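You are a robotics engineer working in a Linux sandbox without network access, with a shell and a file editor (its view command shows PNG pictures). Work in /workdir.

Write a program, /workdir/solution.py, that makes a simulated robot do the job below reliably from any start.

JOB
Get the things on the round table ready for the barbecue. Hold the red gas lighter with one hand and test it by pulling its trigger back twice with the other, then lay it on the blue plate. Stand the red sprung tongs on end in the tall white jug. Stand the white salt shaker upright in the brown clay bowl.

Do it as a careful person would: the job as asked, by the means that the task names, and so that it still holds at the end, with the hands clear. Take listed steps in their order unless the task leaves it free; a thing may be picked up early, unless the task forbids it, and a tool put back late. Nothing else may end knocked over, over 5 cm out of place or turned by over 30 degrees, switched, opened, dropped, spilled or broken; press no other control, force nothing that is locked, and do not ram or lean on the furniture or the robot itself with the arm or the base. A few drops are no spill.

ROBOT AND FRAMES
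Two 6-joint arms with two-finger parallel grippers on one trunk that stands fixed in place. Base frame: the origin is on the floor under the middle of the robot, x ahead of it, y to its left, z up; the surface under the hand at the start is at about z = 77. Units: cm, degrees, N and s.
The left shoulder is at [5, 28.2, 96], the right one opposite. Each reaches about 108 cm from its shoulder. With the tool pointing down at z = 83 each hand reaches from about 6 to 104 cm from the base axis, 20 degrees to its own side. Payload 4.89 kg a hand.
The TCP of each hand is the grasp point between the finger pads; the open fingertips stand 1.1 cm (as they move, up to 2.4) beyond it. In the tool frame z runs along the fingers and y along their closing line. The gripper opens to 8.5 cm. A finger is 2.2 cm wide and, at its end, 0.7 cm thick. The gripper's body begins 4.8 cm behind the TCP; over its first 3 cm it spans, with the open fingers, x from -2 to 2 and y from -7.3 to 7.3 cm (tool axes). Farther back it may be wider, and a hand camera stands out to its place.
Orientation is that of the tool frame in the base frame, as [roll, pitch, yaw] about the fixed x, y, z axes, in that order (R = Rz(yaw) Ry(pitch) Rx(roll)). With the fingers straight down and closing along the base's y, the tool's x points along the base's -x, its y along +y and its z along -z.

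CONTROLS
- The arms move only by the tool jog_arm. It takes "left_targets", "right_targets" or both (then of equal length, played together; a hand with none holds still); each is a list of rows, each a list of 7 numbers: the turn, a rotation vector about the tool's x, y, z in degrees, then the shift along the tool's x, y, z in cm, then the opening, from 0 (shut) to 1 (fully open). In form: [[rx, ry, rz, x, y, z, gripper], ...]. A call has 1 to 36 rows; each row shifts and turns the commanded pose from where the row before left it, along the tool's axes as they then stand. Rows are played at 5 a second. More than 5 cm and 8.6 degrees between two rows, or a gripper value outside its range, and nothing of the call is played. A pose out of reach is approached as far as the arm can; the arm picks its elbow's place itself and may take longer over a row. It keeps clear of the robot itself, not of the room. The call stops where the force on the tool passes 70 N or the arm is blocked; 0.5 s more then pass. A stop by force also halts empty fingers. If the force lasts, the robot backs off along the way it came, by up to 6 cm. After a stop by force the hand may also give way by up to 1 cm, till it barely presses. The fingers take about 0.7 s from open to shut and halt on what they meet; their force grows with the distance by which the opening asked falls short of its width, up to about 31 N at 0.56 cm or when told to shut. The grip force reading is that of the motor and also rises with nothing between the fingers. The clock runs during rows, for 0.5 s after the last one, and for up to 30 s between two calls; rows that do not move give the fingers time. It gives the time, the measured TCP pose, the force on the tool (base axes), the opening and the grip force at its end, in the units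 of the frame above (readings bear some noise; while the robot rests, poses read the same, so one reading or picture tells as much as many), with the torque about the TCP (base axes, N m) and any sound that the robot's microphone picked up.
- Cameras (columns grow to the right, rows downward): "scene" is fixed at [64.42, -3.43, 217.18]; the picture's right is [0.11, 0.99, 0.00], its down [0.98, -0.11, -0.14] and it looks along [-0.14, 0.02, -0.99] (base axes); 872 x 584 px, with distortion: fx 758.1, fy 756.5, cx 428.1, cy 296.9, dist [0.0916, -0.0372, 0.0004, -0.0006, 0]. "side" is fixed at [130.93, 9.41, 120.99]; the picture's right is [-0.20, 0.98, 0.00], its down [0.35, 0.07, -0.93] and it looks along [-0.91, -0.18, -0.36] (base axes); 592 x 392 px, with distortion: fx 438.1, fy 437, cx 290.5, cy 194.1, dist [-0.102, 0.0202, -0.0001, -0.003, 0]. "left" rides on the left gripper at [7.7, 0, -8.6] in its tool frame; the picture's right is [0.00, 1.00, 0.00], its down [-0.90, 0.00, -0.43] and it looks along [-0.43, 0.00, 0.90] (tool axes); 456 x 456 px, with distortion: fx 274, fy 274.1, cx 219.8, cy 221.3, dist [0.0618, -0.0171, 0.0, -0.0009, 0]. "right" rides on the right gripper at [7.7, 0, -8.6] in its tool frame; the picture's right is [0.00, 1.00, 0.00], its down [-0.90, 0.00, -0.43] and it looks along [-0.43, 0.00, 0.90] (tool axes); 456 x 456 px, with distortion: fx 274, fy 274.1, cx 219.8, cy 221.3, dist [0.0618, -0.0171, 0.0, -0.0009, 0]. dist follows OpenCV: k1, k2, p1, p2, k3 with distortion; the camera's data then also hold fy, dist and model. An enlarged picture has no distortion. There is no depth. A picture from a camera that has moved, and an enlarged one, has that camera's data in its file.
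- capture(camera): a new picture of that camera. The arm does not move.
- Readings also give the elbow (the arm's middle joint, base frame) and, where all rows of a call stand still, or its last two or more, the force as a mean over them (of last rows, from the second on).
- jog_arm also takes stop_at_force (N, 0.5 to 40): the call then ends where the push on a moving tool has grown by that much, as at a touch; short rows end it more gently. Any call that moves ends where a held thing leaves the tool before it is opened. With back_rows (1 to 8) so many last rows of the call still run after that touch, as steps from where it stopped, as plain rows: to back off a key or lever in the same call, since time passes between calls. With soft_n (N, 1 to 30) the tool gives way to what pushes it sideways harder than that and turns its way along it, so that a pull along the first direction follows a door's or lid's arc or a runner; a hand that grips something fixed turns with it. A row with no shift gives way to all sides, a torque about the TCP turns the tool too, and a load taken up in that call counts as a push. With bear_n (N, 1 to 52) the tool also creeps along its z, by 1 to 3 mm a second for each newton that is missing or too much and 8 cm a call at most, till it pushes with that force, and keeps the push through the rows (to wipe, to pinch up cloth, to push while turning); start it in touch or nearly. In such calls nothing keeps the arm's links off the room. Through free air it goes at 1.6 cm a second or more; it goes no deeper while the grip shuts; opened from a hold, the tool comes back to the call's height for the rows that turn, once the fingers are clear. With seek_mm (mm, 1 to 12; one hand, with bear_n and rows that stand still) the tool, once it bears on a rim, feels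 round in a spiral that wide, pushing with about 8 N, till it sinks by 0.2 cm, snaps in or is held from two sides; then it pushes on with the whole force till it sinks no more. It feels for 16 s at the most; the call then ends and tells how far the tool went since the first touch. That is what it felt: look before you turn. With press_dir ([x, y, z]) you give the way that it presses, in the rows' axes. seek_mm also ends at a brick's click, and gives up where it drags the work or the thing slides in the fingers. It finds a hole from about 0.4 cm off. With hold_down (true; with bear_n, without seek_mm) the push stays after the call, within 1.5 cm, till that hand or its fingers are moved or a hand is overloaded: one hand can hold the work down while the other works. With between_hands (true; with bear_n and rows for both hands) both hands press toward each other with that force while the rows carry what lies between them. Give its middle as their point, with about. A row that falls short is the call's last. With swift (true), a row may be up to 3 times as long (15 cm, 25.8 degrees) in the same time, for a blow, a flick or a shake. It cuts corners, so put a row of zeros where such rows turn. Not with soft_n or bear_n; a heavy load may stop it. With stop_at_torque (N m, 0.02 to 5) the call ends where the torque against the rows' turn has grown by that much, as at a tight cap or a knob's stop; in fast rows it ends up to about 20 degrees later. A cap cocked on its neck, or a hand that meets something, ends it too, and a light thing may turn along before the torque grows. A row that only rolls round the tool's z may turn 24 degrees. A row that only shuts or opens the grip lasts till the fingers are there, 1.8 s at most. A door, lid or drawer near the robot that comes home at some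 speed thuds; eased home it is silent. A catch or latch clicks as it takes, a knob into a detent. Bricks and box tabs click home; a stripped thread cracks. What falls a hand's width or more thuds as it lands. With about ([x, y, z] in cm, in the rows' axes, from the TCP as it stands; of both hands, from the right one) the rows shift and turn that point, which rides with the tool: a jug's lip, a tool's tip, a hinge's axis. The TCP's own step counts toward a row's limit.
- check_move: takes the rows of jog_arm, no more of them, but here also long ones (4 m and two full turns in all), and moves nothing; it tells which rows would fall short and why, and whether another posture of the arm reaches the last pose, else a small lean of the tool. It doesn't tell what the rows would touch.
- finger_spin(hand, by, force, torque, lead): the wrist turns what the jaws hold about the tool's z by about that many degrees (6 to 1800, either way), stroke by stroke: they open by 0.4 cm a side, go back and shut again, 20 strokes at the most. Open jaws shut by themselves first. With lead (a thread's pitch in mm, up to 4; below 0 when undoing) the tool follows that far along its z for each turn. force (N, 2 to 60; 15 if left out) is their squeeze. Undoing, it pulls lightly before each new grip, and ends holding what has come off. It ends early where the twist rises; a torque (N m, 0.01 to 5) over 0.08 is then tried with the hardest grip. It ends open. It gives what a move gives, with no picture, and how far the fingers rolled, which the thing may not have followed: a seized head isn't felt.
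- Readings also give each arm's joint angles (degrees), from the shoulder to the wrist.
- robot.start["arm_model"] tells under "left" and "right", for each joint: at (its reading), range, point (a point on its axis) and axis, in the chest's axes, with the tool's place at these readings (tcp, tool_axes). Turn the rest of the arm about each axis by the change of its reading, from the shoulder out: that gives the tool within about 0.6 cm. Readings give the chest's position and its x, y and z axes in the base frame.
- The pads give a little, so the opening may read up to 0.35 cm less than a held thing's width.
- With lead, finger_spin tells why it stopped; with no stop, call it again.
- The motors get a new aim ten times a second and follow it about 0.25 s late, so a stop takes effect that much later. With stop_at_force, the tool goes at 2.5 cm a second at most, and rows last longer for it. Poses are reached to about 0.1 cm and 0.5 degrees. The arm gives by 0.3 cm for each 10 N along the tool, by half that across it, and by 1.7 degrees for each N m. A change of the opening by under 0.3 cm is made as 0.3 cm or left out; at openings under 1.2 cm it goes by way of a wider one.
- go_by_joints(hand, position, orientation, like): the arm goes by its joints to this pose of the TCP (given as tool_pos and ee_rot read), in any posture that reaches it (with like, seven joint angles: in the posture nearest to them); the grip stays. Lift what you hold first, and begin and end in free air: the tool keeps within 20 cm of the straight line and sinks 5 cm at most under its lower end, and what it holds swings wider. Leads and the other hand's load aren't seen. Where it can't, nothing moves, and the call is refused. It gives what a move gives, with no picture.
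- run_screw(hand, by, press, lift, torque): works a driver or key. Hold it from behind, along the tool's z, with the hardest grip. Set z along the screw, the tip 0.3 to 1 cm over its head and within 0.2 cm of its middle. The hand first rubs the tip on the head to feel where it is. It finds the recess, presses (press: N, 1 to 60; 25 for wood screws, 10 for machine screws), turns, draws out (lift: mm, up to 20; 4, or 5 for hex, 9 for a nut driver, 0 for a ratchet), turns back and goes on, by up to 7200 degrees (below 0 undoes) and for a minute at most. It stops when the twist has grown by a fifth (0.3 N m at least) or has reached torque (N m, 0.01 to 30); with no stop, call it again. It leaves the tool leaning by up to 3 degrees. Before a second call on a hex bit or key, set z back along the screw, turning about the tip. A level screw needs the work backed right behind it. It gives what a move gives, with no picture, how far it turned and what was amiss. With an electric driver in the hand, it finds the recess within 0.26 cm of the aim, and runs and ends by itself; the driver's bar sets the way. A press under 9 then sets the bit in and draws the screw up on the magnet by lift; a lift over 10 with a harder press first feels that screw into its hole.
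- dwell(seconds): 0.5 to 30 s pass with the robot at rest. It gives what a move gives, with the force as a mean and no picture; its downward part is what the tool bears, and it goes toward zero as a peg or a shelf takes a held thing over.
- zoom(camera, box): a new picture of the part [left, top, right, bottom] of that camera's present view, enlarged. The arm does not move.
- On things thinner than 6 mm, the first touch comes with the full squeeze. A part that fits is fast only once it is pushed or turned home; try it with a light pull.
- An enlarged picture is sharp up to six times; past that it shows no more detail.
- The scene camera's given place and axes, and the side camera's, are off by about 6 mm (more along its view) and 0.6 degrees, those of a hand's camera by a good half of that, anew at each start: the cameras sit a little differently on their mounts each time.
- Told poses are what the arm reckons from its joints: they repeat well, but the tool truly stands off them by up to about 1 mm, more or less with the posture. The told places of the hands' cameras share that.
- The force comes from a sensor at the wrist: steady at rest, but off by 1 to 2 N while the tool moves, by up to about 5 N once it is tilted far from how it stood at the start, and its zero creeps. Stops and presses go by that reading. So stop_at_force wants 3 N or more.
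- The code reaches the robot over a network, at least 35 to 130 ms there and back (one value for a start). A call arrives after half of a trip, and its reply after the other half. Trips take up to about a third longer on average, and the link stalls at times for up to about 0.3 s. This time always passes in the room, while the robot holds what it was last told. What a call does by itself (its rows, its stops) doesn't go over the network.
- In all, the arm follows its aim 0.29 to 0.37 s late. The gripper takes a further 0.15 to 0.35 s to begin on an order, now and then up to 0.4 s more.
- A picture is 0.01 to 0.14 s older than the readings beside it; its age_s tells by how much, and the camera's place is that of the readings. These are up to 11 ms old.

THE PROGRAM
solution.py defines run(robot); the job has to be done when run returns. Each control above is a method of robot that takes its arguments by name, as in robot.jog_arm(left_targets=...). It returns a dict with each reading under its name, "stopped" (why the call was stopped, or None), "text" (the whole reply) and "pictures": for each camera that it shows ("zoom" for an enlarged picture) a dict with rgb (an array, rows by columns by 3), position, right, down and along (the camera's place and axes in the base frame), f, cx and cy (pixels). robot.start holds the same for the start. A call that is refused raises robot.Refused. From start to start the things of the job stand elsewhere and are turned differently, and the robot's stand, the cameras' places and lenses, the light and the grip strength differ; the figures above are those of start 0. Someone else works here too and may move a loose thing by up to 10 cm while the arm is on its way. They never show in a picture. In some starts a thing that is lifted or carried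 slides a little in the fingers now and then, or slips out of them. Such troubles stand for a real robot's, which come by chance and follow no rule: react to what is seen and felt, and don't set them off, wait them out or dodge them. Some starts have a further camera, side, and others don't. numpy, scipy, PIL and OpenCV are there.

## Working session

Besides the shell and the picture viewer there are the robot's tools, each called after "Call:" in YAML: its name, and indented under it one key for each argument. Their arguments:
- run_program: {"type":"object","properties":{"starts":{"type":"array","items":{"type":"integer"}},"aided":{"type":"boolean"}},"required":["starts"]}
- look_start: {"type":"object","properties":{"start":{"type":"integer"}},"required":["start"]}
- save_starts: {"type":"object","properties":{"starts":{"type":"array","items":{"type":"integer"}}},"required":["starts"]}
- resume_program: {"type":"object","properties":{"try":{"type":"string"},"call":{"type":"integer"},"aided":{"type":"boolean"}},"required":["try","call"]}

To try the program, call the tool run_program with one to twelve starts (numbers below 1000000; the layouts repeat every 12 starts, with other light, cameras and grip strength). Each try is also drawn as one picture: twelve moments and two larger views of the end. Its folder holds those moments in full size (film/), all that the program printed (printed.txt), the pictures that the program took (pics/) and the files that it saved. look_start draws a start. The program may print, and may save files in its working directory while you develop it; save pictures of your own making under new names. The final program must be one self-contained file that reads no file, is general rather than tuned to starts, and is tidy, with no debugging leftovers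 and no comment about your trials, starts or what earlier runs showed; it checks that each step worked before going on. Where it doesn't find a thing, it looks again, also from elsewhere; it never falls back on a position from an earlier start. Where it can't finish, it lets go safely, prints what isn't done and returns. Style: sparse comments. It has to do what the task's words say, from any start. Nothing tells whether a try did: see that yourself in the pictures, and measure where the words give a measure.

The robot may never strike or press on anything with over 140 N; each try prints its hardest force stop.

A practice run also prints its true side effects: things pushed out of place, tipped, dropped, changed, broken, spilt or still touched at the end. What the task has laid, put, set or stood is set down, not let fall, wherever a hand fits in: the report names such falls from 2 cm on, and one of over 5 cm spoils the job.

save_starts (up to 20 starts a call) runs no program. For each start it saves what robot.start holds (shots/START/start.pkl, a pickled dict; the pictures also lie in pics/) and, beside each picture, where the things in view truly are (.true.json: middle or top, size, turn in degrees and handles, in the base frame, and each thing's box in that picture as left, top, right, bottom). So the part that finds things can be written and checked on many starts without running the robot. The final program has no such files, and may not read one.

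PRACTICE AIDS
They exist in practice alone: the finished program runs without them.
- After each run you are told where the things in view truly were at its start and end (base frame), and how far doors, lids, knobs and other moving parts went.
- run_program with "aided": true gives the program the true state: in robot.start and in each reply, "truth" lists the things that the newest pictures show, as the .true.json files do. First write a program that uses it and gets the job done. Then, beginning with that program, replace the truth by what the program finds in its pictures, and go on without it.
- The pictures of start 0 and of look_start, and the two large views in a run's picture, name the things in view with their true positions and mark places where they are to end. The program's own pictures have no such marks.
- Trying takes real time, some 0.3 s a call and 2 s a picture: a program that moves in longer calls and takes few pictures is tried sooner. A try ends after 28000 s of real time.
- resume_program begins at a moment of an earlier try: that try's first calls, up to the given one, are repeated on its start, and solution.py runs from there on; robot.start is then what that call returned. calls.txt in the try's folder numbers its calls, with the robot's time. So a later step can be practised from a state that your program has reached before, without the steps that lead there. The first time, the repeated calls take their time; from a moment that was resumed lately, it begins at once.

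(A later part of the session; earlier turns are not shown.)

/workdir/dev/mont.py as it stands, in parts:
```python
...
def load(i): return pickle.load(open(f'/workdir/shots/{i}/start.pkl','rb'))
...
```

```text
truly, at the start (base frame, cm): gas lighter middle [44.0, -0.6, 78.1], turned -7.0 degrees; lighter trigger middle [41.3, -0.2, 79.6], slid to -0.0 (shut 0.0, open 0.4); enamel plate middle [48.4, -27.5, 78.1], turned -20.0 degrees; tongs middle [45.3, 11.7, 78.5], turned -180.0 degrees; salt shaker middle [103.6, -11.5, 80.8], turned -140.0 degrees; clay bowl middle [76.2, -14.4, 80.1], turned -24.0 degrees; jug middle [63.8, 22.7, 85.0], turned -19.0 degrees
truly, at the end (base frame, cm): gas lighter middle [48.6, -27.2, 79.2], turned 45.0 degrees; lighter trigger middle [46.8, -29.2, 80.7], slid to -0.0 (shut 0.0, open 0.4); enamel plate middle [48.4, -27.5, 78.1], turned -21.0 degrees; tongs middle [61.1, 22.4, 90.8], turned -35.0 degrees; jug top [61.8, 23.5, 77.4], turned -20.0 degrees; salt shaker middle [76.2, -14.5, 81.3], turned -140.0 degrees; clay bowl middle [76.2, -14.4, 80.1], turned -24.0 degrees; jug middle [63.8, 22.8, 85.0], turned -20.0 degrees
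truly, parts that move: lighter trigger slides from 0 (shut) to 4 (open) mm: -0 at the start, -0 to 3 on the way, -0 at the end
5  0.27 2.73] tilt 0 z [77.0, 80.0] open 1.32 36.1 F [-0.8, 1.2, 2.8] t 80.3 call 54
   in hand tongs [4.46 0.22 2.76] tilt 0 z [80.9, 84.0] open 1.32 35.9 F [-0.3, 0.4, -1.7] t 81.7 call 56
goal 0.96 [  2.  27. 136. 231.  83.  -3.]
   in hand tongs [4.44 0.23 2.74] tilt 82 z [95.1, 122.5] open 1.35 35.8 F [1.7, -1.4, -2.3] t 86.2 call 57
   in hand tongs [4.47 0.24 2.76] tilt 82 z [78.9, 106.3] open 1.35 35.8 F [1.8, -0.9, -2.1] t 89.3 call 60
   in hand tongs [4.4  0.16 2.69] tilt 82 z [77.3, 104.8] open 1.32 35.6 F [2.0, -0.9, -0.4] t 91.9 call 61
   stopped: stopped in row 10 (left hand): the force on the tool changed by as much as was asked; the commanded pose now l
touch True at 0.32
   ** MOVED tongs [62.6, 23.5, 91.1] 124.0 -> [61.6, 22.3, 90.9] 171.0 88 call 63 jog_arm [61.81, 23.49, 96.22] [38.02, -41.94, 113.98]
   ** MOVED tongs [61.6, 22.3, 90.9] 171.0 -> [60.9, 22.4, 90.9] -9.0 91 call 64 jog_arm [55.54, 24.66, 98.9] [38.03, -41.93, 113.97]
   ** MOVED tongs [60.9, 22.4, 90.9] -9.0 -> [61.2, 22.4, 90.9] 171.0 89 call 65 capture None None
plan salt right lean 30.0 margins [2.5  1.32] [  7.  78.  21. 127.  79. -20.]
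plan salt right lean 30.0 margins [2.5  1.32] [  7.  78.  21. 127.  79. -20.]
plan salt right lean 30.0 margins [2.5  1.32] [  7.  78.  21. 127.  79. -20.]
width 3.8
   in hand salt shaker [0.61 0.08 1.95] tilt 0 z [77.0, 84.7] open 3.8 36.2 F [-0.5, 1.7, -0.2] t 127.8 call 81
   in hand salt shaker [0.63 0.08 1.97] tilt 0 z [80.9, 88.6] open 3.8 35.6 F [-0.4, 1.9, -1.7] t 129.1 call 83
goal 1.22 [  7.  39.  99. 167.  79. -20.]
   in hand salt shaker [ 0.67 -0.01  1.94] tilt 0 z [85.6, 93.3] open 3.8 35.6 F [-0.6, 1.2, -1.5] t 132.6 call 84
   in hand salt shaker [0.66 0.   1.92] tilt 0 z [79.5, 87.2] open 3.8 35.9 F [-0.6, 1.9, -1.0] t 134.5 call 87
   in hand salt shaker [0.64 0.08 1.91] tilt 0 z [77.5, 85.2] open 3.8 35.7 F [-0.3, 1.6, 0.3] t 137.7 call 88
   stopped: stopped in row 13 (right hand): the force on the tool changed by as much as was asked; the commanded pose now 
touch True at -0.02
END {'name': 'gas lighter', 'centre': [48.6, -27.2, 79.2], 'size': [18.5, 2.6, 2.2], 'yaw': 45.0, 'tilt': 5, 'foot_top_z': [77.8, 80.6]}
END {'name': 'tongs', 'centre': [61.1, 22.4, 90.8], 'size': [26.9, 4.5, 3.0], 'yaw': -35.0, 'tilt': 90, 'foot_top_z': [77.4, 104.3], 'handles': [[61.3, 23.8, 94.0]]}
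END {'name': 'salt shaker', 'centre': [76.2, -14.5, 81.3], 'size': [3.8, 3.7, 7.7], 'yaw': -140.0, 'tilt': 0, 'foot_top_z': [77.5, 85.2]}

start 8: the program ran to its end; ended at 155 s after 105 calls; force stops 0; side effects: none; picture: runs/008_start8/film.png
truly, at the start (base frame, cm): gas lighter middle [47.3, -6.3, 78.1], turned -13.0 degrees; lighter trigger middle [44.6, -5.7, 79.6], slid to -0.0 (shut 0.0, open 0.4); enamel plate middle [52.9, -28.3, 78.1], turned 76.0 degrees; tongs middle [52.5, 23.0, 78.5], turned -81.0 degrees; salt shaker middle [105.3, -5.0, 80.8], turned -136.0 degrees; clay bowl middle [67.8, -4.0, 80.1], turned 0.0 degrees; jug middle [67.4, 20.8, 85.0], turned -26.0 degrees; tea sachet middle [85.7, 21.8, 80.1], turned 110.0 degrees
truly, at the end (base frame, cm): gas lighter middle [53.0, -28.0, 79.3], turned 59.0 degrees; lighter trigger middle [51.6, -30.3, 80.8], slid to -0.0 (shut 0.0, open 0.4); enamel plate middle [52.9, -28.3, 78.1], turned 76.0 degrees; tongs middle [66.5, 20.6, 90.8], turned -90.0 degrees; jug top [65.4, 21.7, 77.4], turned -26.0 degrees; salt shaker middle [67.8, -4.0, 81.3], turned -130.0 degrees; clay bowl middle [67.8, -4.0, 80.1], turned 0.0 degrees
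truly, parts that move: lighter trigger slides from 0 (shut) to 4 (open) mm: -0 at the start, -0 to 3.1 on the way, -0 at the end
arm [50.21, 28.16, 79.93] [38.04, -41.96, 114.0]
width 1.31
   in hand tongs [-4.36 -0.26  3.62] tilt 0 z [77.0, 80.0] open 1.31 24.3 F [2.1, -0.1, -0.7] t 92.1 call 62
   in hand tongs [-4.29 -0.25  3.54] tilt 0 z [81.0, 84.1] open 1.31 24.1 F [0.9, 0.0, -2.3] t 93.5 call 64
goal 1.3 [ 25.  29. 100. 137. 147. -99.]
   in hand tongs [-4.38 -0.22  3.62] tilt 82 z [94.9, 122.3] open 1.31 23.8 F [0.7, -1.4, 0.8] t 99.1 call 65
   in hand tongs [-4.29 -0.19  3.7 ] tilt 83 z [78.9, 106.3] open 1.31 24.2 F [1.0, -1.2, 0.6] t 102.2 call 68
   in hand tongs [-4.3  -0.21  3.62] tilt 83 z [77.3, 104.8] open 1.31 24.3 F [0.4, -0.6, 3.4] t 104.9 call 69
   stopped: stopped in row 11 (left hand): the force on the tool changed by as much as was asked; the commanded pose now l
touch True at 0.4
   ** MOVED tongs [65.8, 22.5, 91.1] -167.0 -> [67.1, 21.7, 90.9] -119.0 85 call 71 jog_arm [65.64, 21.8, 96.67] [38.04, -41.96, 114.01]
   ** MOVED tongs [67.1, 21.7, 90.9] -119.0 -> [66.3, 20.3, 90.9] 61.0 92 call 72 jog_arm [62.66, 16.73, 100.45] [38.04, -41.97, 114.0]
plan salt right lean 40.0 margins [2.07 0.96] [ 11.  85.  12. 136.  82. -10.]
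plan salt right lean 40.0 margins [2.07 0.96] [ 11.  85.  12. 136.  82. -10.]
plan salt right lean 40.0 margins [2.07 0.96] [ 11.  85.  12. 136.  82. -10.]
width 3.76
   in hand salt shaker [ 0.84 -0.03  1.77] tilt 0 z [77.0, 84.7] open 3.76 27.2 F [1.5, 0.8, -0.9] t 135.4 call 89
   in hand salt shaker [0.76 0.02 1.78] tilt 0 z [81.1, 88.8] open 3.76 26.7 F [1.4, 0.7, -1.9] t 136.8 call 91
goal 0.84 [ 18.  39. 109. 188.  83.  -9.]
   in hand salt shaker [0.81 0.   1.65] tilt 0 z [85.4, 93.1] open 3.76 26.9 F [1.4, 1.0, -1.8] t 140.8 call 92
   in hand salt shaker [ 0.8  -0.01  1.66] tilt 0 z [79.5, 87.2] open 3.76 26.9 F [1.0, 1.0, -1.7] t 142.4 call 95
   in hand salt shaker [0.76 0.04 1.68] tilt 0 z [77.5, 85.2] open 3.76 26.9 F [1.7, 0.5, -0.2] t 145.6 call 96
   stopped: stopped in row 13 (right hand): the force on the tool changed by as much as was asked; the commanded pose now 
touch True at -0.02
END {'name': 'gas lighter', 'centre': [53.0, -28.0, 79.3], 'size': [18.5, 2.6, 2.2], 'yaw': 59.0, 'tilt': 1, 'foot_top_z': [78.0, 80.6]}
END {'name': 'tongs', 'centre': [66.5, 20.6, 90.8], 'size': [26.9, 4.5, 3.0], 'yaw': -90.0, 'tilt': 90, 'foot_top_z': [77.4, 104.3], 'handles': [[65.2, 21.3, 94.0]]}
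END {'name': 'salt shaker', 'centre': [67.8, -4.0, 81.3], 'size': [3.8, 3.7, 7.7], 'yaw': -130.0, 'tilt': 0, 'foot_top_z': [77.5, 85.2]}

start 9: the program ran to its end; ended at 140 s after 97 calls; force stops 0; side effects: none; picture: runs/008_start9/film.png
truly, at the start (base frame, cm): gas lighter middle [41.8, -7.5, 78.1], turned 68.0 degrees; lighter trigger middle [40.8, -10.1, 79.6], slid to -0.0 (shut 0.0, open 0.4); enamel plate middle [60.4, -21.4, 78.1], turned 99.0 degrees; tongs middle [59.6, 13.3, 78.5], turned -65.0 degrees; jug top [60.2, 35.3, 77.4], turned 81.0 degrees; salt shaker middle [103.4, 4.5, 80.8], turned 174.0 degrees; clay bowl middle [90.2, -0.1, 80.1], turned -66.0 degrees; jug middle [60.5, 37.4, 85.0], turned 81.0 degrees; tea sachet middle [90.7, 21.8, 80.1], turned 110.0 degrees; tea sachet middle [94.0, 23.0, 80.1], turned 110.0 degrees; sachet box middle [94.0, 23.0, 79.7], turned 20.0 degrees
truly, at the end (base frame, cm): gas lighter middle [60.6, -21.1, 79.3], turned 75.0 degrees; lighter trigger middle [59.7, -23.7, 80.8], slid to -0.0 (shut 0.0, open 0.4); enamel plate middle [60.4, -21.4, 78.1], turned 99.0 degrees; tongs middle [61.7, 34.3, 90.8], turned -62.0 degrees; jug top [60.2, 35.3, 77.4], turned 81.0 degrees; salt shaker middle [90.2, 0.0, 81.3], turned 171.0 degrees; clay bowl middle [90.2, -0.1, 80.1], turned -66.0 degrees; jug middle [60.5, 37.4, 85.0], turned 81.0 degrees
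truly, parts that move: lighter trigger slides from 0 (shut) to 4 (open) mm: -0 at the start, -0 to 3.2 on the way, -0 at the end
plan tongs left lean 25.0 margins [2.5  1.16] [  2.  25. 127. 164.  68. -60.]
   ** MOVED tongs [59.6, 13.3, 78.5] -65.0 -> [58.0, 12.5, 78.5] -72.0 0 call 53 jog_arm [55.88, 17.53, 79.89] [38.0, -41.88, 114.04]
width 1.31
   in hand tongs [-4.35 -0.22  3.55] tilt 0 z [77.0, 80.0] open 1.31 40.6 F [-1.1, 0.6, -0.7] t 81.0 call 54
   in hand tongs [-4.38 -0.22  3.54] tilt 0 z [81.0, 84.0] open 1.31 40.6 F [-1.7, 0.6, -2.3] t 82.3 call 56
goal 1.14 [ 14.  21. 108. 123. 147. -82.]
   in hand tongs [-4.28 -0.17  3.61] tilt 82 z [94.9, 122.3] open 1.37 40.6 F [4.1, 1.7, 1.4] t 88.0 call 57
   in hand tongs [-4.33 -0.18  3.61] tilt 82 z [78.9, 106.3] open 1.37 40.8 F [3.4, 1.7, 1.4] t 91.1 call 60
   in hand tongs [-4.32 -0.23  3.67] tilt 82 z [77.3, 104.8] open 1.31 40.9 F [3.6, 2.0, 4.1] t 93.8 call 61
   stopped: stopped in row 11 (left hand): the force on the tool changed by as much as was asked; the commanded pose now l
touch True at 0.4
   ** MOVED tongs [60.1, 36.2, 91.0] -142.0 -> [61.7, 34.0, 90.9] 79.0 91 call 63 jog_arm [60.17, 35.46, 96.62] [38.0, -41.89, 114.04]
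plan salt left lean 40.0 margins [1.1  1.06] [ 17.  84.  13. 135. 103.  16.]
plan salt left lean 40.0 margins [1.1  1.06] [ 17.  84.  13. 135. 103.  16.]
plan salt left lean 40.0 margins [1.1  1.06] [ 17.  84.  13. 135. 103.  16.]
width 3.8
   in hand salt shaker [0.79 0.03 1.76] tilt 0 z [77.0, 84.7] open 3.8 41.1 F [0.8, 3.6, 0.4] t 120.7 call 81
   in hand salt shaker [0.81 0.04 1.83] tilt 0 z [81.0, 88.7] open 3.8 40.8 F [0.2, 3.2, -0.6] t 122.0 call 83
goal 1.01 [ 22.  62.  59. 159. 104.  17.]
   in hand salt shaker [0.85 0.05 1.85] tilt 0 z [85.6, 93.3] open 3.8 40.5 F [0.3, 3.0, 0.0] t 124.3 call 84
   in hand salt shaker [0.86 0.08 1.8 ] tilt 0 z [79.4, 87.2] open 3.8 41.1 F [0.6, 2.7, -0.4] t 126.2 call 87
   in hand salt shaker [0.8  0.04 1.76] tilt 0 z [77.5, 85.2] open 3.8 40.4 F [0.7, 2.7, 1.0] t 129.4 call 88
   stopped: stopped in row 13 (left hand): the force on the tool changed by as much as was asked; the commanded pose now l
touch True at 0.0
END {'name': 'gas lighter', 'centre': [60.6, -21.1, 79.3], 'size': [18.5, 2.6, 2.2], 'yaw': 75.0, 'tilt': 4, 'foot_top_z': [77.9, 80.6]}
END {'name': 'tongs', 'centre': [61.7, 34.3, 90.8], 'size': [26.9, 4.5, 3.0], 'yaw': -62.0, 'tilt': 90, 'foot_top_z': [77.4, 104.3], 'handles': [[60.3, 34.6, 94.0]]}
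END {'name': 'salt shaker', 'centre': [90.2, 0.0, 81.3], 'size': [3.8, 3.7, 7.7], 'yaw': 171.0, 'tilt': 0, 'foot_top_z': [77.5, 85.2]}

start 10: the program ran to its end; ended at 160 s after 99 calls; force stops 0; side effects: none; picture: runs/008_start10/film.png
truly, at the start (base frame, cm): gas lighter middle [44.7, 1.6, 78.1], turned -152.0 degrees; lighter trigger middle [47.1, 2.9, 79.6], slid to -0.0 (shut 0.0, open 0.4); enamel plate middle [51.1, -25.3, 78.1], turned -137.0 degrees; tongs middle [63.8, 16.3, 78.5], turned -166.0 degrees; salt shaker middle [110.8, -57.1, 80.8], turned -79.0 degrees; clay bowl middle [85.0, -27.3, 80.1], turned -53.0 degrees
truly, at the end (base frame, cm): gas lighter middle [51.1, -25.5, 79.2], turned -105.0 degrees; lighter trigger middle [51.7, -22.9, 80.7], slid to -0.0 (shut 0.0, open 0.4); enamel plate middle [51.1, -25.3, 78.1], turned -137.0 degrees; tongs middle [95.1, 8.1, 90.8], turned -8.0 degrees; salt shaker middle [85.0, -27.2, 81.3], turned -64.0 degrees; clay bowl middle [85.0, -27.3, 80.1], turned -53.0 degrees
truly, parts that move: lighter trigger slides from 0 (shut) to 4 (open) mm: -0 at the start, -0 to 3.1 on the way, -0 at the end
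 [73.14, 22.42, 79.97] [38.13, -42.0, 113.88]
width 1.32
   in hand tongs [-4.33 -0.25  3.67] tilt 0 z [77.0, 80.0] open 1.32 26.6 F [2.1, 0.2, 1.8] t 91.9 call 56
   in hand tongs [-4.32 -0.22  3.66] tilt 0 z [80.9, 84.0] open 1.32 26.5 F [2.1, -0.4, -3.3] t 93.2 call 58
goal 1.18 [  20.   60.   54.  163.  122. -155.]
   in hand tongs [-4.23 -0.21  4.17] tilt 85 z [94.7, 122.1] open 1.36 26.9 F [-4.4, -1.8, -1.6] t 98.0 call 59
   in hand tongs [-4.22 -0.17  4.15] tilt 86 z [78.7, 106.1] open 1.36 26.6 F [-3.9, -2.7, -1.4] t 101.1 call 62
   in hand tongs [-4.26 -0.19  4.18] tilt 86 z [77.3, 104.7] open 1.36 27.0 F [-4.0, -2.3, 0.3] t 103.7 call 63
   stopped: stopped in row 10 (left hand): the force on the tool changed by as much as was asked; the commanded pose now l
touch True at 0.65
   ** MOVED tongs [95.8, 9.8, 91.0] 136.0 -> [94.8, 8.0, 90.9] 21.0 91 call 65 jog_arm [94.74, 9.18, 96.82] [38.14, -41.99, 113.88]
   ** MOVED tongs [94.8, 8.0, 90.9] 21.0 -> [95.1, 8.1, 90.9] -158.0 90 call 66 jog_arm [89.28, 7.22, 100.58] [38.14, -41.99, 113.88]
plan salt right lean 40.0 margins [2.39 0.98] [-17.  84.  14. 138.  85.  -6.]
plan salt right lean 40.0 margins [2.39 0.98] [-17.  84.  14. 138.  85.  -6.]
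plan salt right lean 40.0 margins [2.39 0.98] [-17.  84.  14. 138.  85.  -6.]
width 3.76
   in hand salt shaker [0.86 0.1  1.68] tilt 0 z [77.0, 84.7] open 3.76 27.1 F [-1.6, -0.3, 0.7] t 139.8 call 83
   in hand salt shaker [0.89 0.06 1.69] tilt 0 z [80.9, 88.7] open 3.76 27.0 F [-0.4, -0.3, 0.2] t 141.2 call 85
goal 0.91 [ -1.  46.  95. 180.  83.  -8.]
   in hand salt shaker [0.89 0.11 1.77] tilt 0 z [85.6, 93.3] open 3.76 26.5 F [-1.0, -1.1, -0.3] t 144.7 call 86
   in hand salt shaker [0.89 0.12 1.78] tilt 0 z [79.5, 87.2] open 3.72 26.6 F [-1.2, -0.6, -0.2] t 146.6 call 89
   in hand salt shaker [0.87 0.08 1.72] tilt 0 z [77.5, 85.2] open 3.72 27.2 F [-0.6, 0.1, 0.5] t 149.8 call 90
   stopped: stopped in row 13 (right hand): the force on the tool changed by as much as was asked; the commanded pose now 
touch True at 0.04
END {'name': 'gas lighter', 'centre': [51.1, -25.5, 79.2], 'size': [18.5, 2.6, 2.2], 'yaw': -105.0, 'tilt': 4, 'foot_top_z': [77.7, 80.7]}
END {'name': 'tongs', 'centre': [95.1, 8.1, 90.8], 'size': [26.9, 4.5, 3.0], 'yaw': -8.0, 'tilt': 90, 'foot_top_z': [77.4, 104.3], 'handles': [[94.5, 9.4, 94.0]]}
END {'name': 'salt shaker', 'centre': [85.0, -27.2, 81.3], 'size': [3.8, 3.7, 7.7], 'yaw': -64.0, 'tilt': 0, 'foot_top_z': [77.5, 85.2]}

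start 11: the program ran to its end; ended at 188 s after 114 calls; force stops 0; side effects: none; picture: runs/008_start11/film.png
truly, at the start (base frame, cm): gas lighter middle [50.3, 1.8, 78.1], turned -53.0 degrees; lighter trigger middle [48.6, 4.0, 79.6], slid to -0.0 (shut 0.0, open 0.4); enamel plate middle [58.6, -26.7, 78.1], turned 11.0 degrees; tongs middle [39.9, 14.6, 78.5], turned -90.0 degrees; salt shaker middle [99.3, -4.4, 80.8], turned 91.0 degrees; clay bowl middle [76.5, -1.1, 80.1], turned 37.0 degrees; jug middle [67.7, 30.3, 85.0], turned -62.0 degrees; tea sachet middle [85.7, 16.8, 80.1], turned 110.0 degrees
truly, at the end (base frame, cm): gas lighter middle [58.7, -27.0, 79.2], turned -104.0 degrees; lighter trigger middle [59.2, -24.3, 80.7], slid to -0.0 (shut 0.0, open 0.4); enamel plate middle [58.6, -26.7, 78.1], turned 11.0 degrees; tongs middle [68.1, 31.1, 90.8], turned 57.0 degrees; salt shaker middle [76.5, -1.2, 81.3], turned 105.0 degrees; clay bowl middle [76.5, -1.1, 80.1], turned 37.0 degrees; jug middle [67.8, 30.3, 85.0], turned -62.0 degrees
truly, parts that move: lighter trigger slides from 0 (shut) to 4 (open) mm: -0 at the start, -0 to 3.2 on the way, -0 at the end
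 79.94] [37.91, -41.97, 114.02]
width 1.32
   in hand tongs [-3.9  -0.18  4.49] tilt 0 z [77.0, 80.0] open 1.32 38.1 F [0.3, 1.3, 2.6] t 112.9 call 71
   in hand tongs [-3.93 -0.14  4.5 ] tilt 0 z [80.8, 83.9] open 1.32 38.2 F [0.4, 0.8, -2.4] t 114.5 call 73
goal 1.5 [  13.   24.  101.  133.  137. -100.]
   in hand tongs [-3.9  -0.15  4.53] tilt 82 z [95.0, 122.4] open 1.35 37.8 F [-0.9, 0.4, -1.7] t 119.4 call 74
   in hand tongs [-3.93 -0.17  4.55] tilt 82 z [78.9, 106.3] open 1.35 37.5 F [-0.3, 0.9, -2.4] t 122.8 call 77
   in hand tongs [-3.89 -0.18  4.55] tilt 82 z [77.3, 104.8] open 1.35 38.0 F [-0.7, 0.3, -0.2] t 125.7 call 78
   stopped: stopped in row 11 (left hand): the force on the tool changed by as much as was asked; the commanded pose now l
touch True at 0.37
   ** MOVED tongs [67.0, 33.0, 91.1] -154.0 -> [68.2, 31.5, 90.9] -111.0 88 call 80 jog_arm [66.93, 32.29, 96.97] [37.92, -41.97, 114.02]
   ** MOVED tongs [68.2, 31.5, 90.9] -111.0 -> [68.1, 31.1, 90.8] 57.0 90 call 81 jog_arm [65.18, 27.51, 101.72] [37.91, -41.97, 114.02]
plan salt right lean 30.0 margins [2.5  1.34] [ 13.  72.  33. 135.  86.  -7.]
plan salt right lean 30.0 margins [2.5  1.34] [ 13.  72.  33. 135.  86.  -7.]
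plan salt right lean 30.0 margins [2.5  1.34] [ 13.  72.  33. 135.  86.  -7.]
width 3.76
   in hand salt shaker [0.71 0.05 1.99] tilt 0 z [77.0, 84.7] open 3.76 40.2 F [-0.1, -1.0, 1.3] t 167.4 call 98
   in hand salt shaker [0.68 0.02 2.  ] tilt 0 z [81.0, 88.7] open 3.76 40.2 F [0.2, -0.4, 0.0] t 169.0 call 100
goal 1.28 [ 19.  45.  87. 162.  84. -10.]
   in hand salt shaker [0.76 0.01 1.96] tilt 0 z [85.4, 93.1] open 3.76 39.2 F [1.2, -0.7, 0.4] t 171.9 call 101
   in hand salt shaker [ 0.66 -0.02  1.95] tilt 0 z [79.4, 87.2] open 3.76 39.5 F [0.8, -0.6, 0.7] t 173.9 call 104
   in hand salt shaker [ 0.72 -0.04  1.91] tilt 0 z [77.5, 85.2] open 3.73 39.6 F [1.1, -0.5, 2.3] t 177.1 call 105
   stopped: stopped in row 13 (right hand): the force on the tool changed by as much as was asked; the commanded pose now 
touch True at 0.03
END {'name': 'gas lighter', 'centre': [58.7, -27.0, 79.2], 'size': [18.5, 2.6, 2.2], 'yaw': -104.0, 'tilt': 6, 'foot_top_z': [77.7, 80.7]}
END {'name': 'tongs', 'centre': [68.1, 31.1, 90.8], 'size': [26.9, 4.5, 3.0], 'yaw': 57.0, 'tilt': 90, 'foot_top_z': [77.4, 104.3], 'handles': [[66.7, 31.7, 94.0]]}
END {'name': 'salt shaker', 'centre': [76.5, -1.2, 81.3], 'size': [3.8, 3.7, 7.7], 'yaw': 105.0, 'tilt': 0, 'foot_top_z': [77.5, 85.2]}

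start 12: the program ran to its end; ended at 163 s after 97 calls; force stops 0; side effects: none; picture: runs/008_start12/film.png
truly, at the start (base frame, cm): gas lighter middle [34.1, -5.0, 78.1], turned 173.0 degrees; lighter trigger middle [36.8, -5.4, 79.6], slid to -0.0 (shut 0.0, open 0.4); enamel plate middle [52.6, -29.0, 78.1], turned -167.0 degrees; tongs middle [38.1, 11.2, 78.5], turned -146.0 degrees; jug top [53.3, 29.8, 77.4], turned 159.0 degrees; salt shaker middle [81.8, -14.0, 80.8], turned -100.0 degrees; clay bowl middle [62.8, 6.6, 80.1], turned 69.0 degrees; jug middle [51.3, 30.6, 85.0], turned 159.0 degrees; tea sachet middle [85.7, 21.8, 80.1], turned 110.0 degrees; tea sachet middle [89.0, 23.0, 80.1], turned 110.0 degrees; sachet box middle [89.0, 23.0, 79.7], turned 20.0 degrees; tea sachet middle [92.3, 24.2, 80.1], turned 110.0 degrees; pepper shaker middle [89.7, 6.0, 80.8], turned 0.0 degrees; sugar jar middle [105.0, 22.0, 83.0], turned 0.0 degrees
truly, at the end (base frame, cm): gas lighter middle [52.7, -28.7, 79.3], turned 60.0 degrees; lighter trigger middle [51.2, -31.0, 80.8], slid to -0.0 (shut 0.0, open 0.4); enamel plate middle [52.6, -29.0, 78.1], turned -167.0 degrees; tongs middle [53.9, 28.6, 90.8], turned 19.0 degrees; salt shaker middle [62.8, 6.6, 81.3], turned -80.0 degrees; clay bowl middle [62.8, 6.6, 80.1], turned 69.0 degrees; jug middle [51.3, 30.6, 85.0], turned 158.0 degrees
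truly, parts that move: lighter trigger slides from 0 (shut) to 4 (open) mm: -0 at the start, -0 to 3 on the way, -0 at the end
 53 jog_arm [41.71, 15.5, 80.11] [38.1, -41.92, 114.12]
width 1.37
   in hand tongs [4.22 0.22 3.71] tilt 0 z [77.0, 80.0] open 1.37 41.8 F [-1.2, -0.4, 1.9] t 83.6 call 54
   in hand tongs [4.29 0.24 3.73] tilt 0 z [80.9, 83.9] open 1.37 41.9 F [-0.1, -1.1, -1.9] t 85.1 call 56
goal 1.16 [ 19.  15. 135. 188. 137.  42.]
   in hand tongs [4.22 0.2  3.72] tilt 82 z [94.9, 122.3] open 1.37 41.9 F [-0.1, -0.4, -2.6] t 89.8 call 57
   in hand tongs [4.24 0.2  3.76] tilt 82 z [78.9, 106.3] open 1.37 41.6 F [0.0, -0.4, -2.3] t 92.9 call 60
   in hand tongs [4.2  0.19 3.73] tilt 83 z [77.3, 104.8] open 1.37 42.1 F [-0.1, 0.0, -0.5] t 95.5 call 61
   stopped: stopped in row 10 (left hand): the force on the tool changed by as much as was asked; the commanded pose now l
touch True at 0.4
   ** MOVED tongs [53.8, 30.6, 91.1] 173.0 -> [53.6, 28.4, 90.9] 40.0 92 call 63 jog_arm [53.23, 29.88, 96.64] [38.05, -41.95, 114.11]
   ** MOVED tongs [53.6, 28.4, 90.9] 40.0 -> [53.9, 28.7, 90.9] -138.0 90 call 64 jog_arm [48.69, 26.03, 100.37] [38.04, -41.94, 114.11]
plan salt right lean 0.0 margins [2.5  1.57] [ 11.  52.  61. 113.  90. -49.]
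plan salt right lean 0.0 margins [2.5  1.57] [ 11.  52.  61. 113.  90. -49.]
plan salt right lean 0.0 margins [2.5  1.57] [ 11.  52.  61. 113.  90. -49.]
width 3.75
   in hand salt shaker [ 0.1  -0.06  2.06] tilt 0 z [77.0, 84.7] open 3.75 41.3 F [-0.2, -0.1, 0.9] t 143.1 call 81
   in hand salt shaker [0.11 0.02 2.09] tilt 0 z [80.9, 88.6] open 3.75 41.5 F [0.5, -0.4, -1.2] t 144.5 call 83
goal 1.49 [ 30.  44.  75. 119.  90. -50.]
   in hand salt shaker [ 0.13 -0.    2.15] tilt 0 z [85.6, 93.3] open 3.75 41.8 F [-0.4, -0.4, -0.9] t 147.6 call 84
   in hand salt shaker [ 0.09 -0.02  2.17] tilt 0 z [79.5, 87.2] open 3.75 41.5 F [0.5, -0.1, 0.1] t 149.7 call 87
   in hand salt shaker [ 0.08 -0.    2.05] tilt 0 z [77.5, 85.2] open 3.75 41.5 F [0.0, -0.5, 0.1] t 152.7 call 88
   stopped: stopped in row 12 (right hand): the force on the tool changed by as much as was asked; the commanded pose now 
touch True at -0.01
END {'name': 'gas lighter', 'centre': [52.7, -28.7, 79.3], 'size': [18.5, 2.6, 2.2], 'yaw': 60.0, 'tilt': 4, 'foot_top_z': [77.9, 80.6]}
END {'name': 'tongs', 'centre': [53.9, 28.6, 90.8], 'size': [26.9, 4.5, 3.0], 'yaw': 19.0, 'tilt': 90, 'foot_top_z': [77.4, 104.3], 'handles': [[53.0, 29.8, 94.0]]}
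END {'name': 'salt shaker', 'centre': [62.8, 6.6, 81.3], 'size': [3.8, 3.7, 7.7], 'yaw': -80.0, 'tilt': 0, 'foot_top_z': [77.5, 85.2]}
```

```bash
cd /workdir; for i in 1 2 3 4 5 6 7 8 9 10 11 12; do echo "== $i"; grep -E "SETBACK|MOVED (gas|salt|clay|enamel|pepper)|^press|^station" runs/008_start$i/printed.txt | cut -c1-150 | head -8; done; echo; grep -n -A14 "plan tongs" runs/008_start4/printed.txt | cut -c1-170 | sed -n 3,32p
```

```text
== 1
station [42.  0. 86.] 90.0 lean 25 2.5
press True [ 0.06  0.04 -0.6 ] click [0.8, 1.8, 4.4] 0.3
press True [-0.04  0.01 -0.72] click [1.6, 1.7, 3.7] 0.31
== 2
station [ 52. -10.  86.] 90.0 lean 25 2.5
press True [-0.   -0.09 -0.62] click [0.1, 0.4, 2.0] 0.31
press True [-0.04 -0.02 -0.8 ] click [0.0, 0.1, 2.1] 0.29
== 3
station [52. 10. 86.] -90.0 lean 25 2.5
press True [-0.    0.07 -0.58] click [1.3, 0.8, 3.2] 0.33
press True [-0.03  0.02 -0.75] click [0.9, 0.4, 2.7] 0.32
   ** MOVED gas lighter [80.4, -12.4, 79.5] -90.0 -> [80.5, -12.4, 79.2] -90.0 2 call 36 jog_arm [80.5, -5.88, 81.37] [38.07, -41.95, 114.31]
== 4
station [ 42. -10.  86.] 90.0 lean 25 2.5
SETBACK the lighter slipped out of the right hand
station [ 42. -10.  86.] -90.0 lean 25 2.5
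press True [-0.02  0.   -0.61] click [-0.4, -1.4, 2.4] 0.31
press True [-0.    0.07 -0.73] click [-0.7, -1.5, 2.5] 0.3
== 5
station [42.  0. 86.] -90.0 lean 25 2.5
press True [ 0.01 -0.01 -0.63] click [1.4, -2.0, 1.0] 0.31
press True [-0.02  0.07 -0.81] click [0.7, -2.2, 1.4] 0.31
== 6
station [42.  0. 86.] 90.0 lean 25 2.5
press True [-0.    0.07 -0.7 ] click [0.0, 0.2, 1.5] 0.3
press True [ 0.02 -0.05 -0.83] click [-0.2, -0.2, 1.1] 0.3
SETBACK the salt slipped out of the left hand
SETBACK the salt slipped out of the left hand
SETBACK the salt slipped out of the left hand
== 7
station [42.  0. 86.] 90.0 lean 25 2.5
press True [ 0.02 -0.06 -0.56] click [1.1, -0.5, 0.3] 0.3
press True [-0.01 -0.01 -0.74] click [1.1, -0.2, 0.2] 0.29
== 8
   ** MOVED gas lighter [47.3, -6.3, 78.1] -13.0 -> [54.2, -11.5, 78.1] -13.0 0 call 9 jog_arm [38.02, 41.91, 114.01] [38.71, -4.19, 83.78]
station [ 52. -10.  86.] 90.0 lean 25 2.5
press True [ 0.02  0.03 -0.55] click [2.2, 0.3, 1.2] 0.31
press True [-0.08 -0.03 -0.69] click [1.3, 0.1, 1.5] 0.31
== 9
station [ 42. -10.  86.] 90.0 lean 25 2.5
press True [ 0.06 -0.06 -0.58] click [-1.2, 0.0, 1.1] 0.3
press True [-0.02  0.01 -0.78] click [-1.0, 0.1, 1.1] 0.32
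== 10
station [52.  0. 86.] -90.0 lean 25 2.5
press True [ 0.    0.01 -0.64] click [-0.1, 0.6, 1.4] 0.31
press True [ 0.01  0.01 -0.84] click [0.1, 0.2, 2.5] 0.3
   ** MOVED gas lighter [51.1, -25.6, 79.6] -105.0 -> [51.1, -25.5, 79.2] -105.0 4 call 38 jog_arm [52.8, -19.15, 81.38] [38.14, -42.0, 113.88]
== 11
SETBACK the lighter slipped out of the left hand
station [42. 10. 86.] -90.0 lean 25 2.5
press True [ 0.05  0.05 -0.52] click [1.7, -1.0, 2.8] 0.32
press True [-0.03 -0.06 -0.67] click [1.8, -1.2, 2.2] 0.31
   ** MOVED gas lighter [58.6, -27.0, 79.6] -105.0 -> [58.7, -27.0, 79.2] -104.0 6 call 53 jog_arm [60.29, -20.67, 81.43] [37.92, -41.97, 114.02]
== 12
station [ 42. -10.  86.] 90.0 lean 25 2.5
press True [ 0.06 -0.04 -0.57] click [0.0, -0.4, 2.0] 0.3
press True [-0.03  0.   -0.72] click [0.5, -0.8, 1.4] 0.3

44-   ** MOVED tongs [68.4, -9.6, 78.5] -33.0 -> [67.5, -11.1, 78.5] -40.0 0 call 76 jog_arm [38.03, 41.98, 114.2] [62.96, -7.89, 80.06]
45-width 1.36
46-   in hand tongs [4.38 0.23 3.76] tilt 0 z [77.0, 80.0] open 1.36 33.4 F [-0.6, 0.2, 3.6] t 127.9 call 77
47-   in hand tongs [4.34 0.21 3.79] tilt 0 z [80.9, 84.0] open 1.36 33.0 F [-0.4, 1.1, -1.7] t 129.2 call 79
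48-goal 1.18 [ 20.  67.  39. 163.  98.   5.]
49-   in hand tongs [2.27 0.13 5.83] tilt 124 z [97.1, 121.4] open 1.47 29.0 F [-1.7, 0.9, -1.1] t 135.8 call 80
50-   in hand tongs [2.34 0.11 5.83] tilt 124 z [81.0, 105.3] open 1.47 29.8 F [-0.5, 0.3, -0.4] t 138.8 call 83
51-   ** MOVED jug [100.3, 3.7, 85.0] 47.0 -> [97.8, 3.6, 85.0] 49.0 0 call 83 jog_arm [38.04, 41.98, 114.2] [98.86, 2.18, 98.24]
52-   in hand tongs [2.29 0.13 5.84] tilt 124 z [77.1, 101.5] open 1.47 29.3 F [-0.1, 0.6, 1.1] t 144.1 call 84
53-   ** MOVED jug [97.8, 3.6, 85.0] 49.0 -> [95.2, 3.5, 85.0] 49.0 0 call 84 jog_arm [38.04, 41.98, 114.2] [98.81, 2.15, 94.39]
54-   stopped: stopped in row 23 (right hand): the force on the tool changed by as much as was asked; the commanded pose now 
55-touch True at -1.94
56-   ** MOVED tongs [102.4, 2.9, 89.3] 23.0 -> [102.5, 1.4, 89.2] 12.0 122 call 86 jog_arm [38.04, 41.98, 114.2] [98.81, 2.15, 94.4]
57-   ** MOVED jug [95.2, 3.5, 85.0] 49.0 -> [95.0, 3.8, 85.0] 52.0 0 call 86 jog_arm [38.04, 41.98, 114.2] [98.81, 2.15, 94.4]
```

```bash
cd /workdir; python3 - <<'E'
import re,glob,numpy as np,pickle
for i in range(1,13):
    last={}
    for l in open(f'runs/008_start{i}/printed.txt'):
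        if l.startswith('width'): last={}
        m=re.match(r'\s+in hand (.*?) \[(.*?)\] tilt (\d+) z \[(.*?)\] open (\S+) (\S+) .* t (\S+) call (\d+)',l)
        if m:
            n=m[1];p=np.array(m[2].split(),float)
            if n in last and np.linalg.norm(p-last[n][0])>0.3: print(i,n,last[n][0],'->',p,'tilt',last[n][1],m[3],'open',m[5],'grip',m[6],'call',m[8])
            last[n]=(p,m[3])
def recs(f):
    with open(f,'rb') as fh:
        while True:
            try: yield pickle.load(fh)
            except EOFError: return
for i in range(1,13):
    r=list(recs(f'runs/008_start{i}/data.pkl'))[-1]['truth']
    print(i,{n:(r[n]['centre'],r[n]['size']) for n in r if n in('pepper shaker','sugar jar')},[n for n in r if n not in('pepper shaker','sugar jar','gas lighter','lighter trigger','enamel plate','tongs','salt shaker','clay bowl','jug','tea sachet','sachet box')])
E
```

```text
1 tongs [4.41 0.21 3.69] -> [3.74 0.18 5.11] tilt 0 93 open 1.36 grip 35.5 call 57
1 tongs [3.74 0.18 5.11] -> [4.08 0.19 4.9 ] tilt 93 92 open 1.36 grip 35.2 call 60
4 gas lighter [-4.8  -0.01  4.97] -> [-0.23  1.16 10.86] tilt 0 0 open 0.0 grip 25.6 call 20
4 gas lighter [-4.74 -0.07  4.8 ] -> [-4.5  -0.04  5.02] tilt 1 2 open 2.59 grip 32.5 call 52
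4 tongs [4.34 0.21 3.79] -> [2.27 0.13 5.83] tilt 0 124 open 1.47 grip 29.0 call 80
6 salt shaker [ 2.18 -0.36  7.26] -> [ 4.22 -0.49  9.78] tilt 0 0 open 0.0 grip 30.2 call 83
6 salt shaker [ 1.64 -0.26  6.8 ] -> [ 4.19 -0.45  9.84] tilt 0 0 open 0.0 grip 34.2 call 102
6 salt shaker [ 1.71 -0.39  6.92] -> [ 4.28 -0.62 10.03] tilt 0 0 open 0.0 grip 34.2 call 121
10 tongs [-4.32 -0.22  3.66] -> [-4.23 -0.21  4.17] tilt 0 85 open 1.36 grip 26.9 call 59
11 gas lighter [-4.77 -0.01  4.91] -> [-2.45  0.78  8.16] tilt 0 0 open 0.0 grip 32.6 call 15
1 {'sugar jar': ([105.0, 22.0, 83.0], [9.0, 8.7, 12.0]), 'pepper shaker': ([105.8, 6.0, 80.8], [3.8, 3.7, 7.7])} []
2 {'sugar jar': ([110.0, 17.0, 83.0], [9.0, 8.7, 12.0]), 'pepper shaker': ([109.8, 1.0, 80.8], [3.8, 3.7, 7.7])} []
3 {'sugar jar': ([83.5, 58.0, 83.0], [9.0, 8.7, 12.0]), 'pepper shaker': ([97.7, 49.5, 80.8], [3.8, 3.7, 7.7])} []
4 {'sugar jar': ([114.6, -26.8, 83.0], [9.0, 8.7, 12.0]), 'pepper shaker': ([107.9, -42.7, 80.8], [3.8, 3.7, 7.7])} []
5 {'pepper shaker': ([99.0, 6.0, 80.8], [3.8, 3.7, 7.7]), 'sugar jar': ([110.0, 22.0, 83.0], [9.0, 8.7, 12.0])} []
6 {'pepper shaker': ([101.0, 7.0, 80.8], [3.8, 3.7, 7.7]), 'sugar jar': ([105.6, 26.7, 83.0], [9.0, 8.7, 12.0])} []
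7 {'pepper shaker': ([96.2, 1.0, 80.8], [3.8, 3.7, 7.7]), 'sugar jar': ([110.0, 17.0, 83.0], [9.0, 8.7, 12.0])} []
8 {'pepper shaker': ([97.5, 6.0, 80.8], [3.8, 3.7, 7.7]), 'sugar jar': ([105.0, 22.0, 83.0], [9.0, 8.7, 12.0])} []
9 {'pepper shaker': ([114.5, 6.0, 80.8], [3.8, 3.7, 7.7]), 'sugar jar': ([110.0, 22.0, 83.0], [9.0, 8.7, 12.0])} []
10 {'sugar jar': ([114.6, -26.9, 83.0], [9.0, 8.7, 12.0]), 'pepper shaker': ([108.7, -43.6, 80.8], [3.8, 3.7, 7.7])} []
11 {'sugar jar': ([105.0, 17.0, 83.0], [9.0, 8.7, 12.0]), 'pepper shaker': ([101.0, 5.7, 80.8], [3.8, 3.7, 7.7])} []
12 {'pepper shaker': ([89.7, 6.0, 80.8], [3.8, 3.7, 7.7]), 'sugar jar': ([105.0, 22.0, 83.0], [9.0, 8.7, 12.0])} []
```

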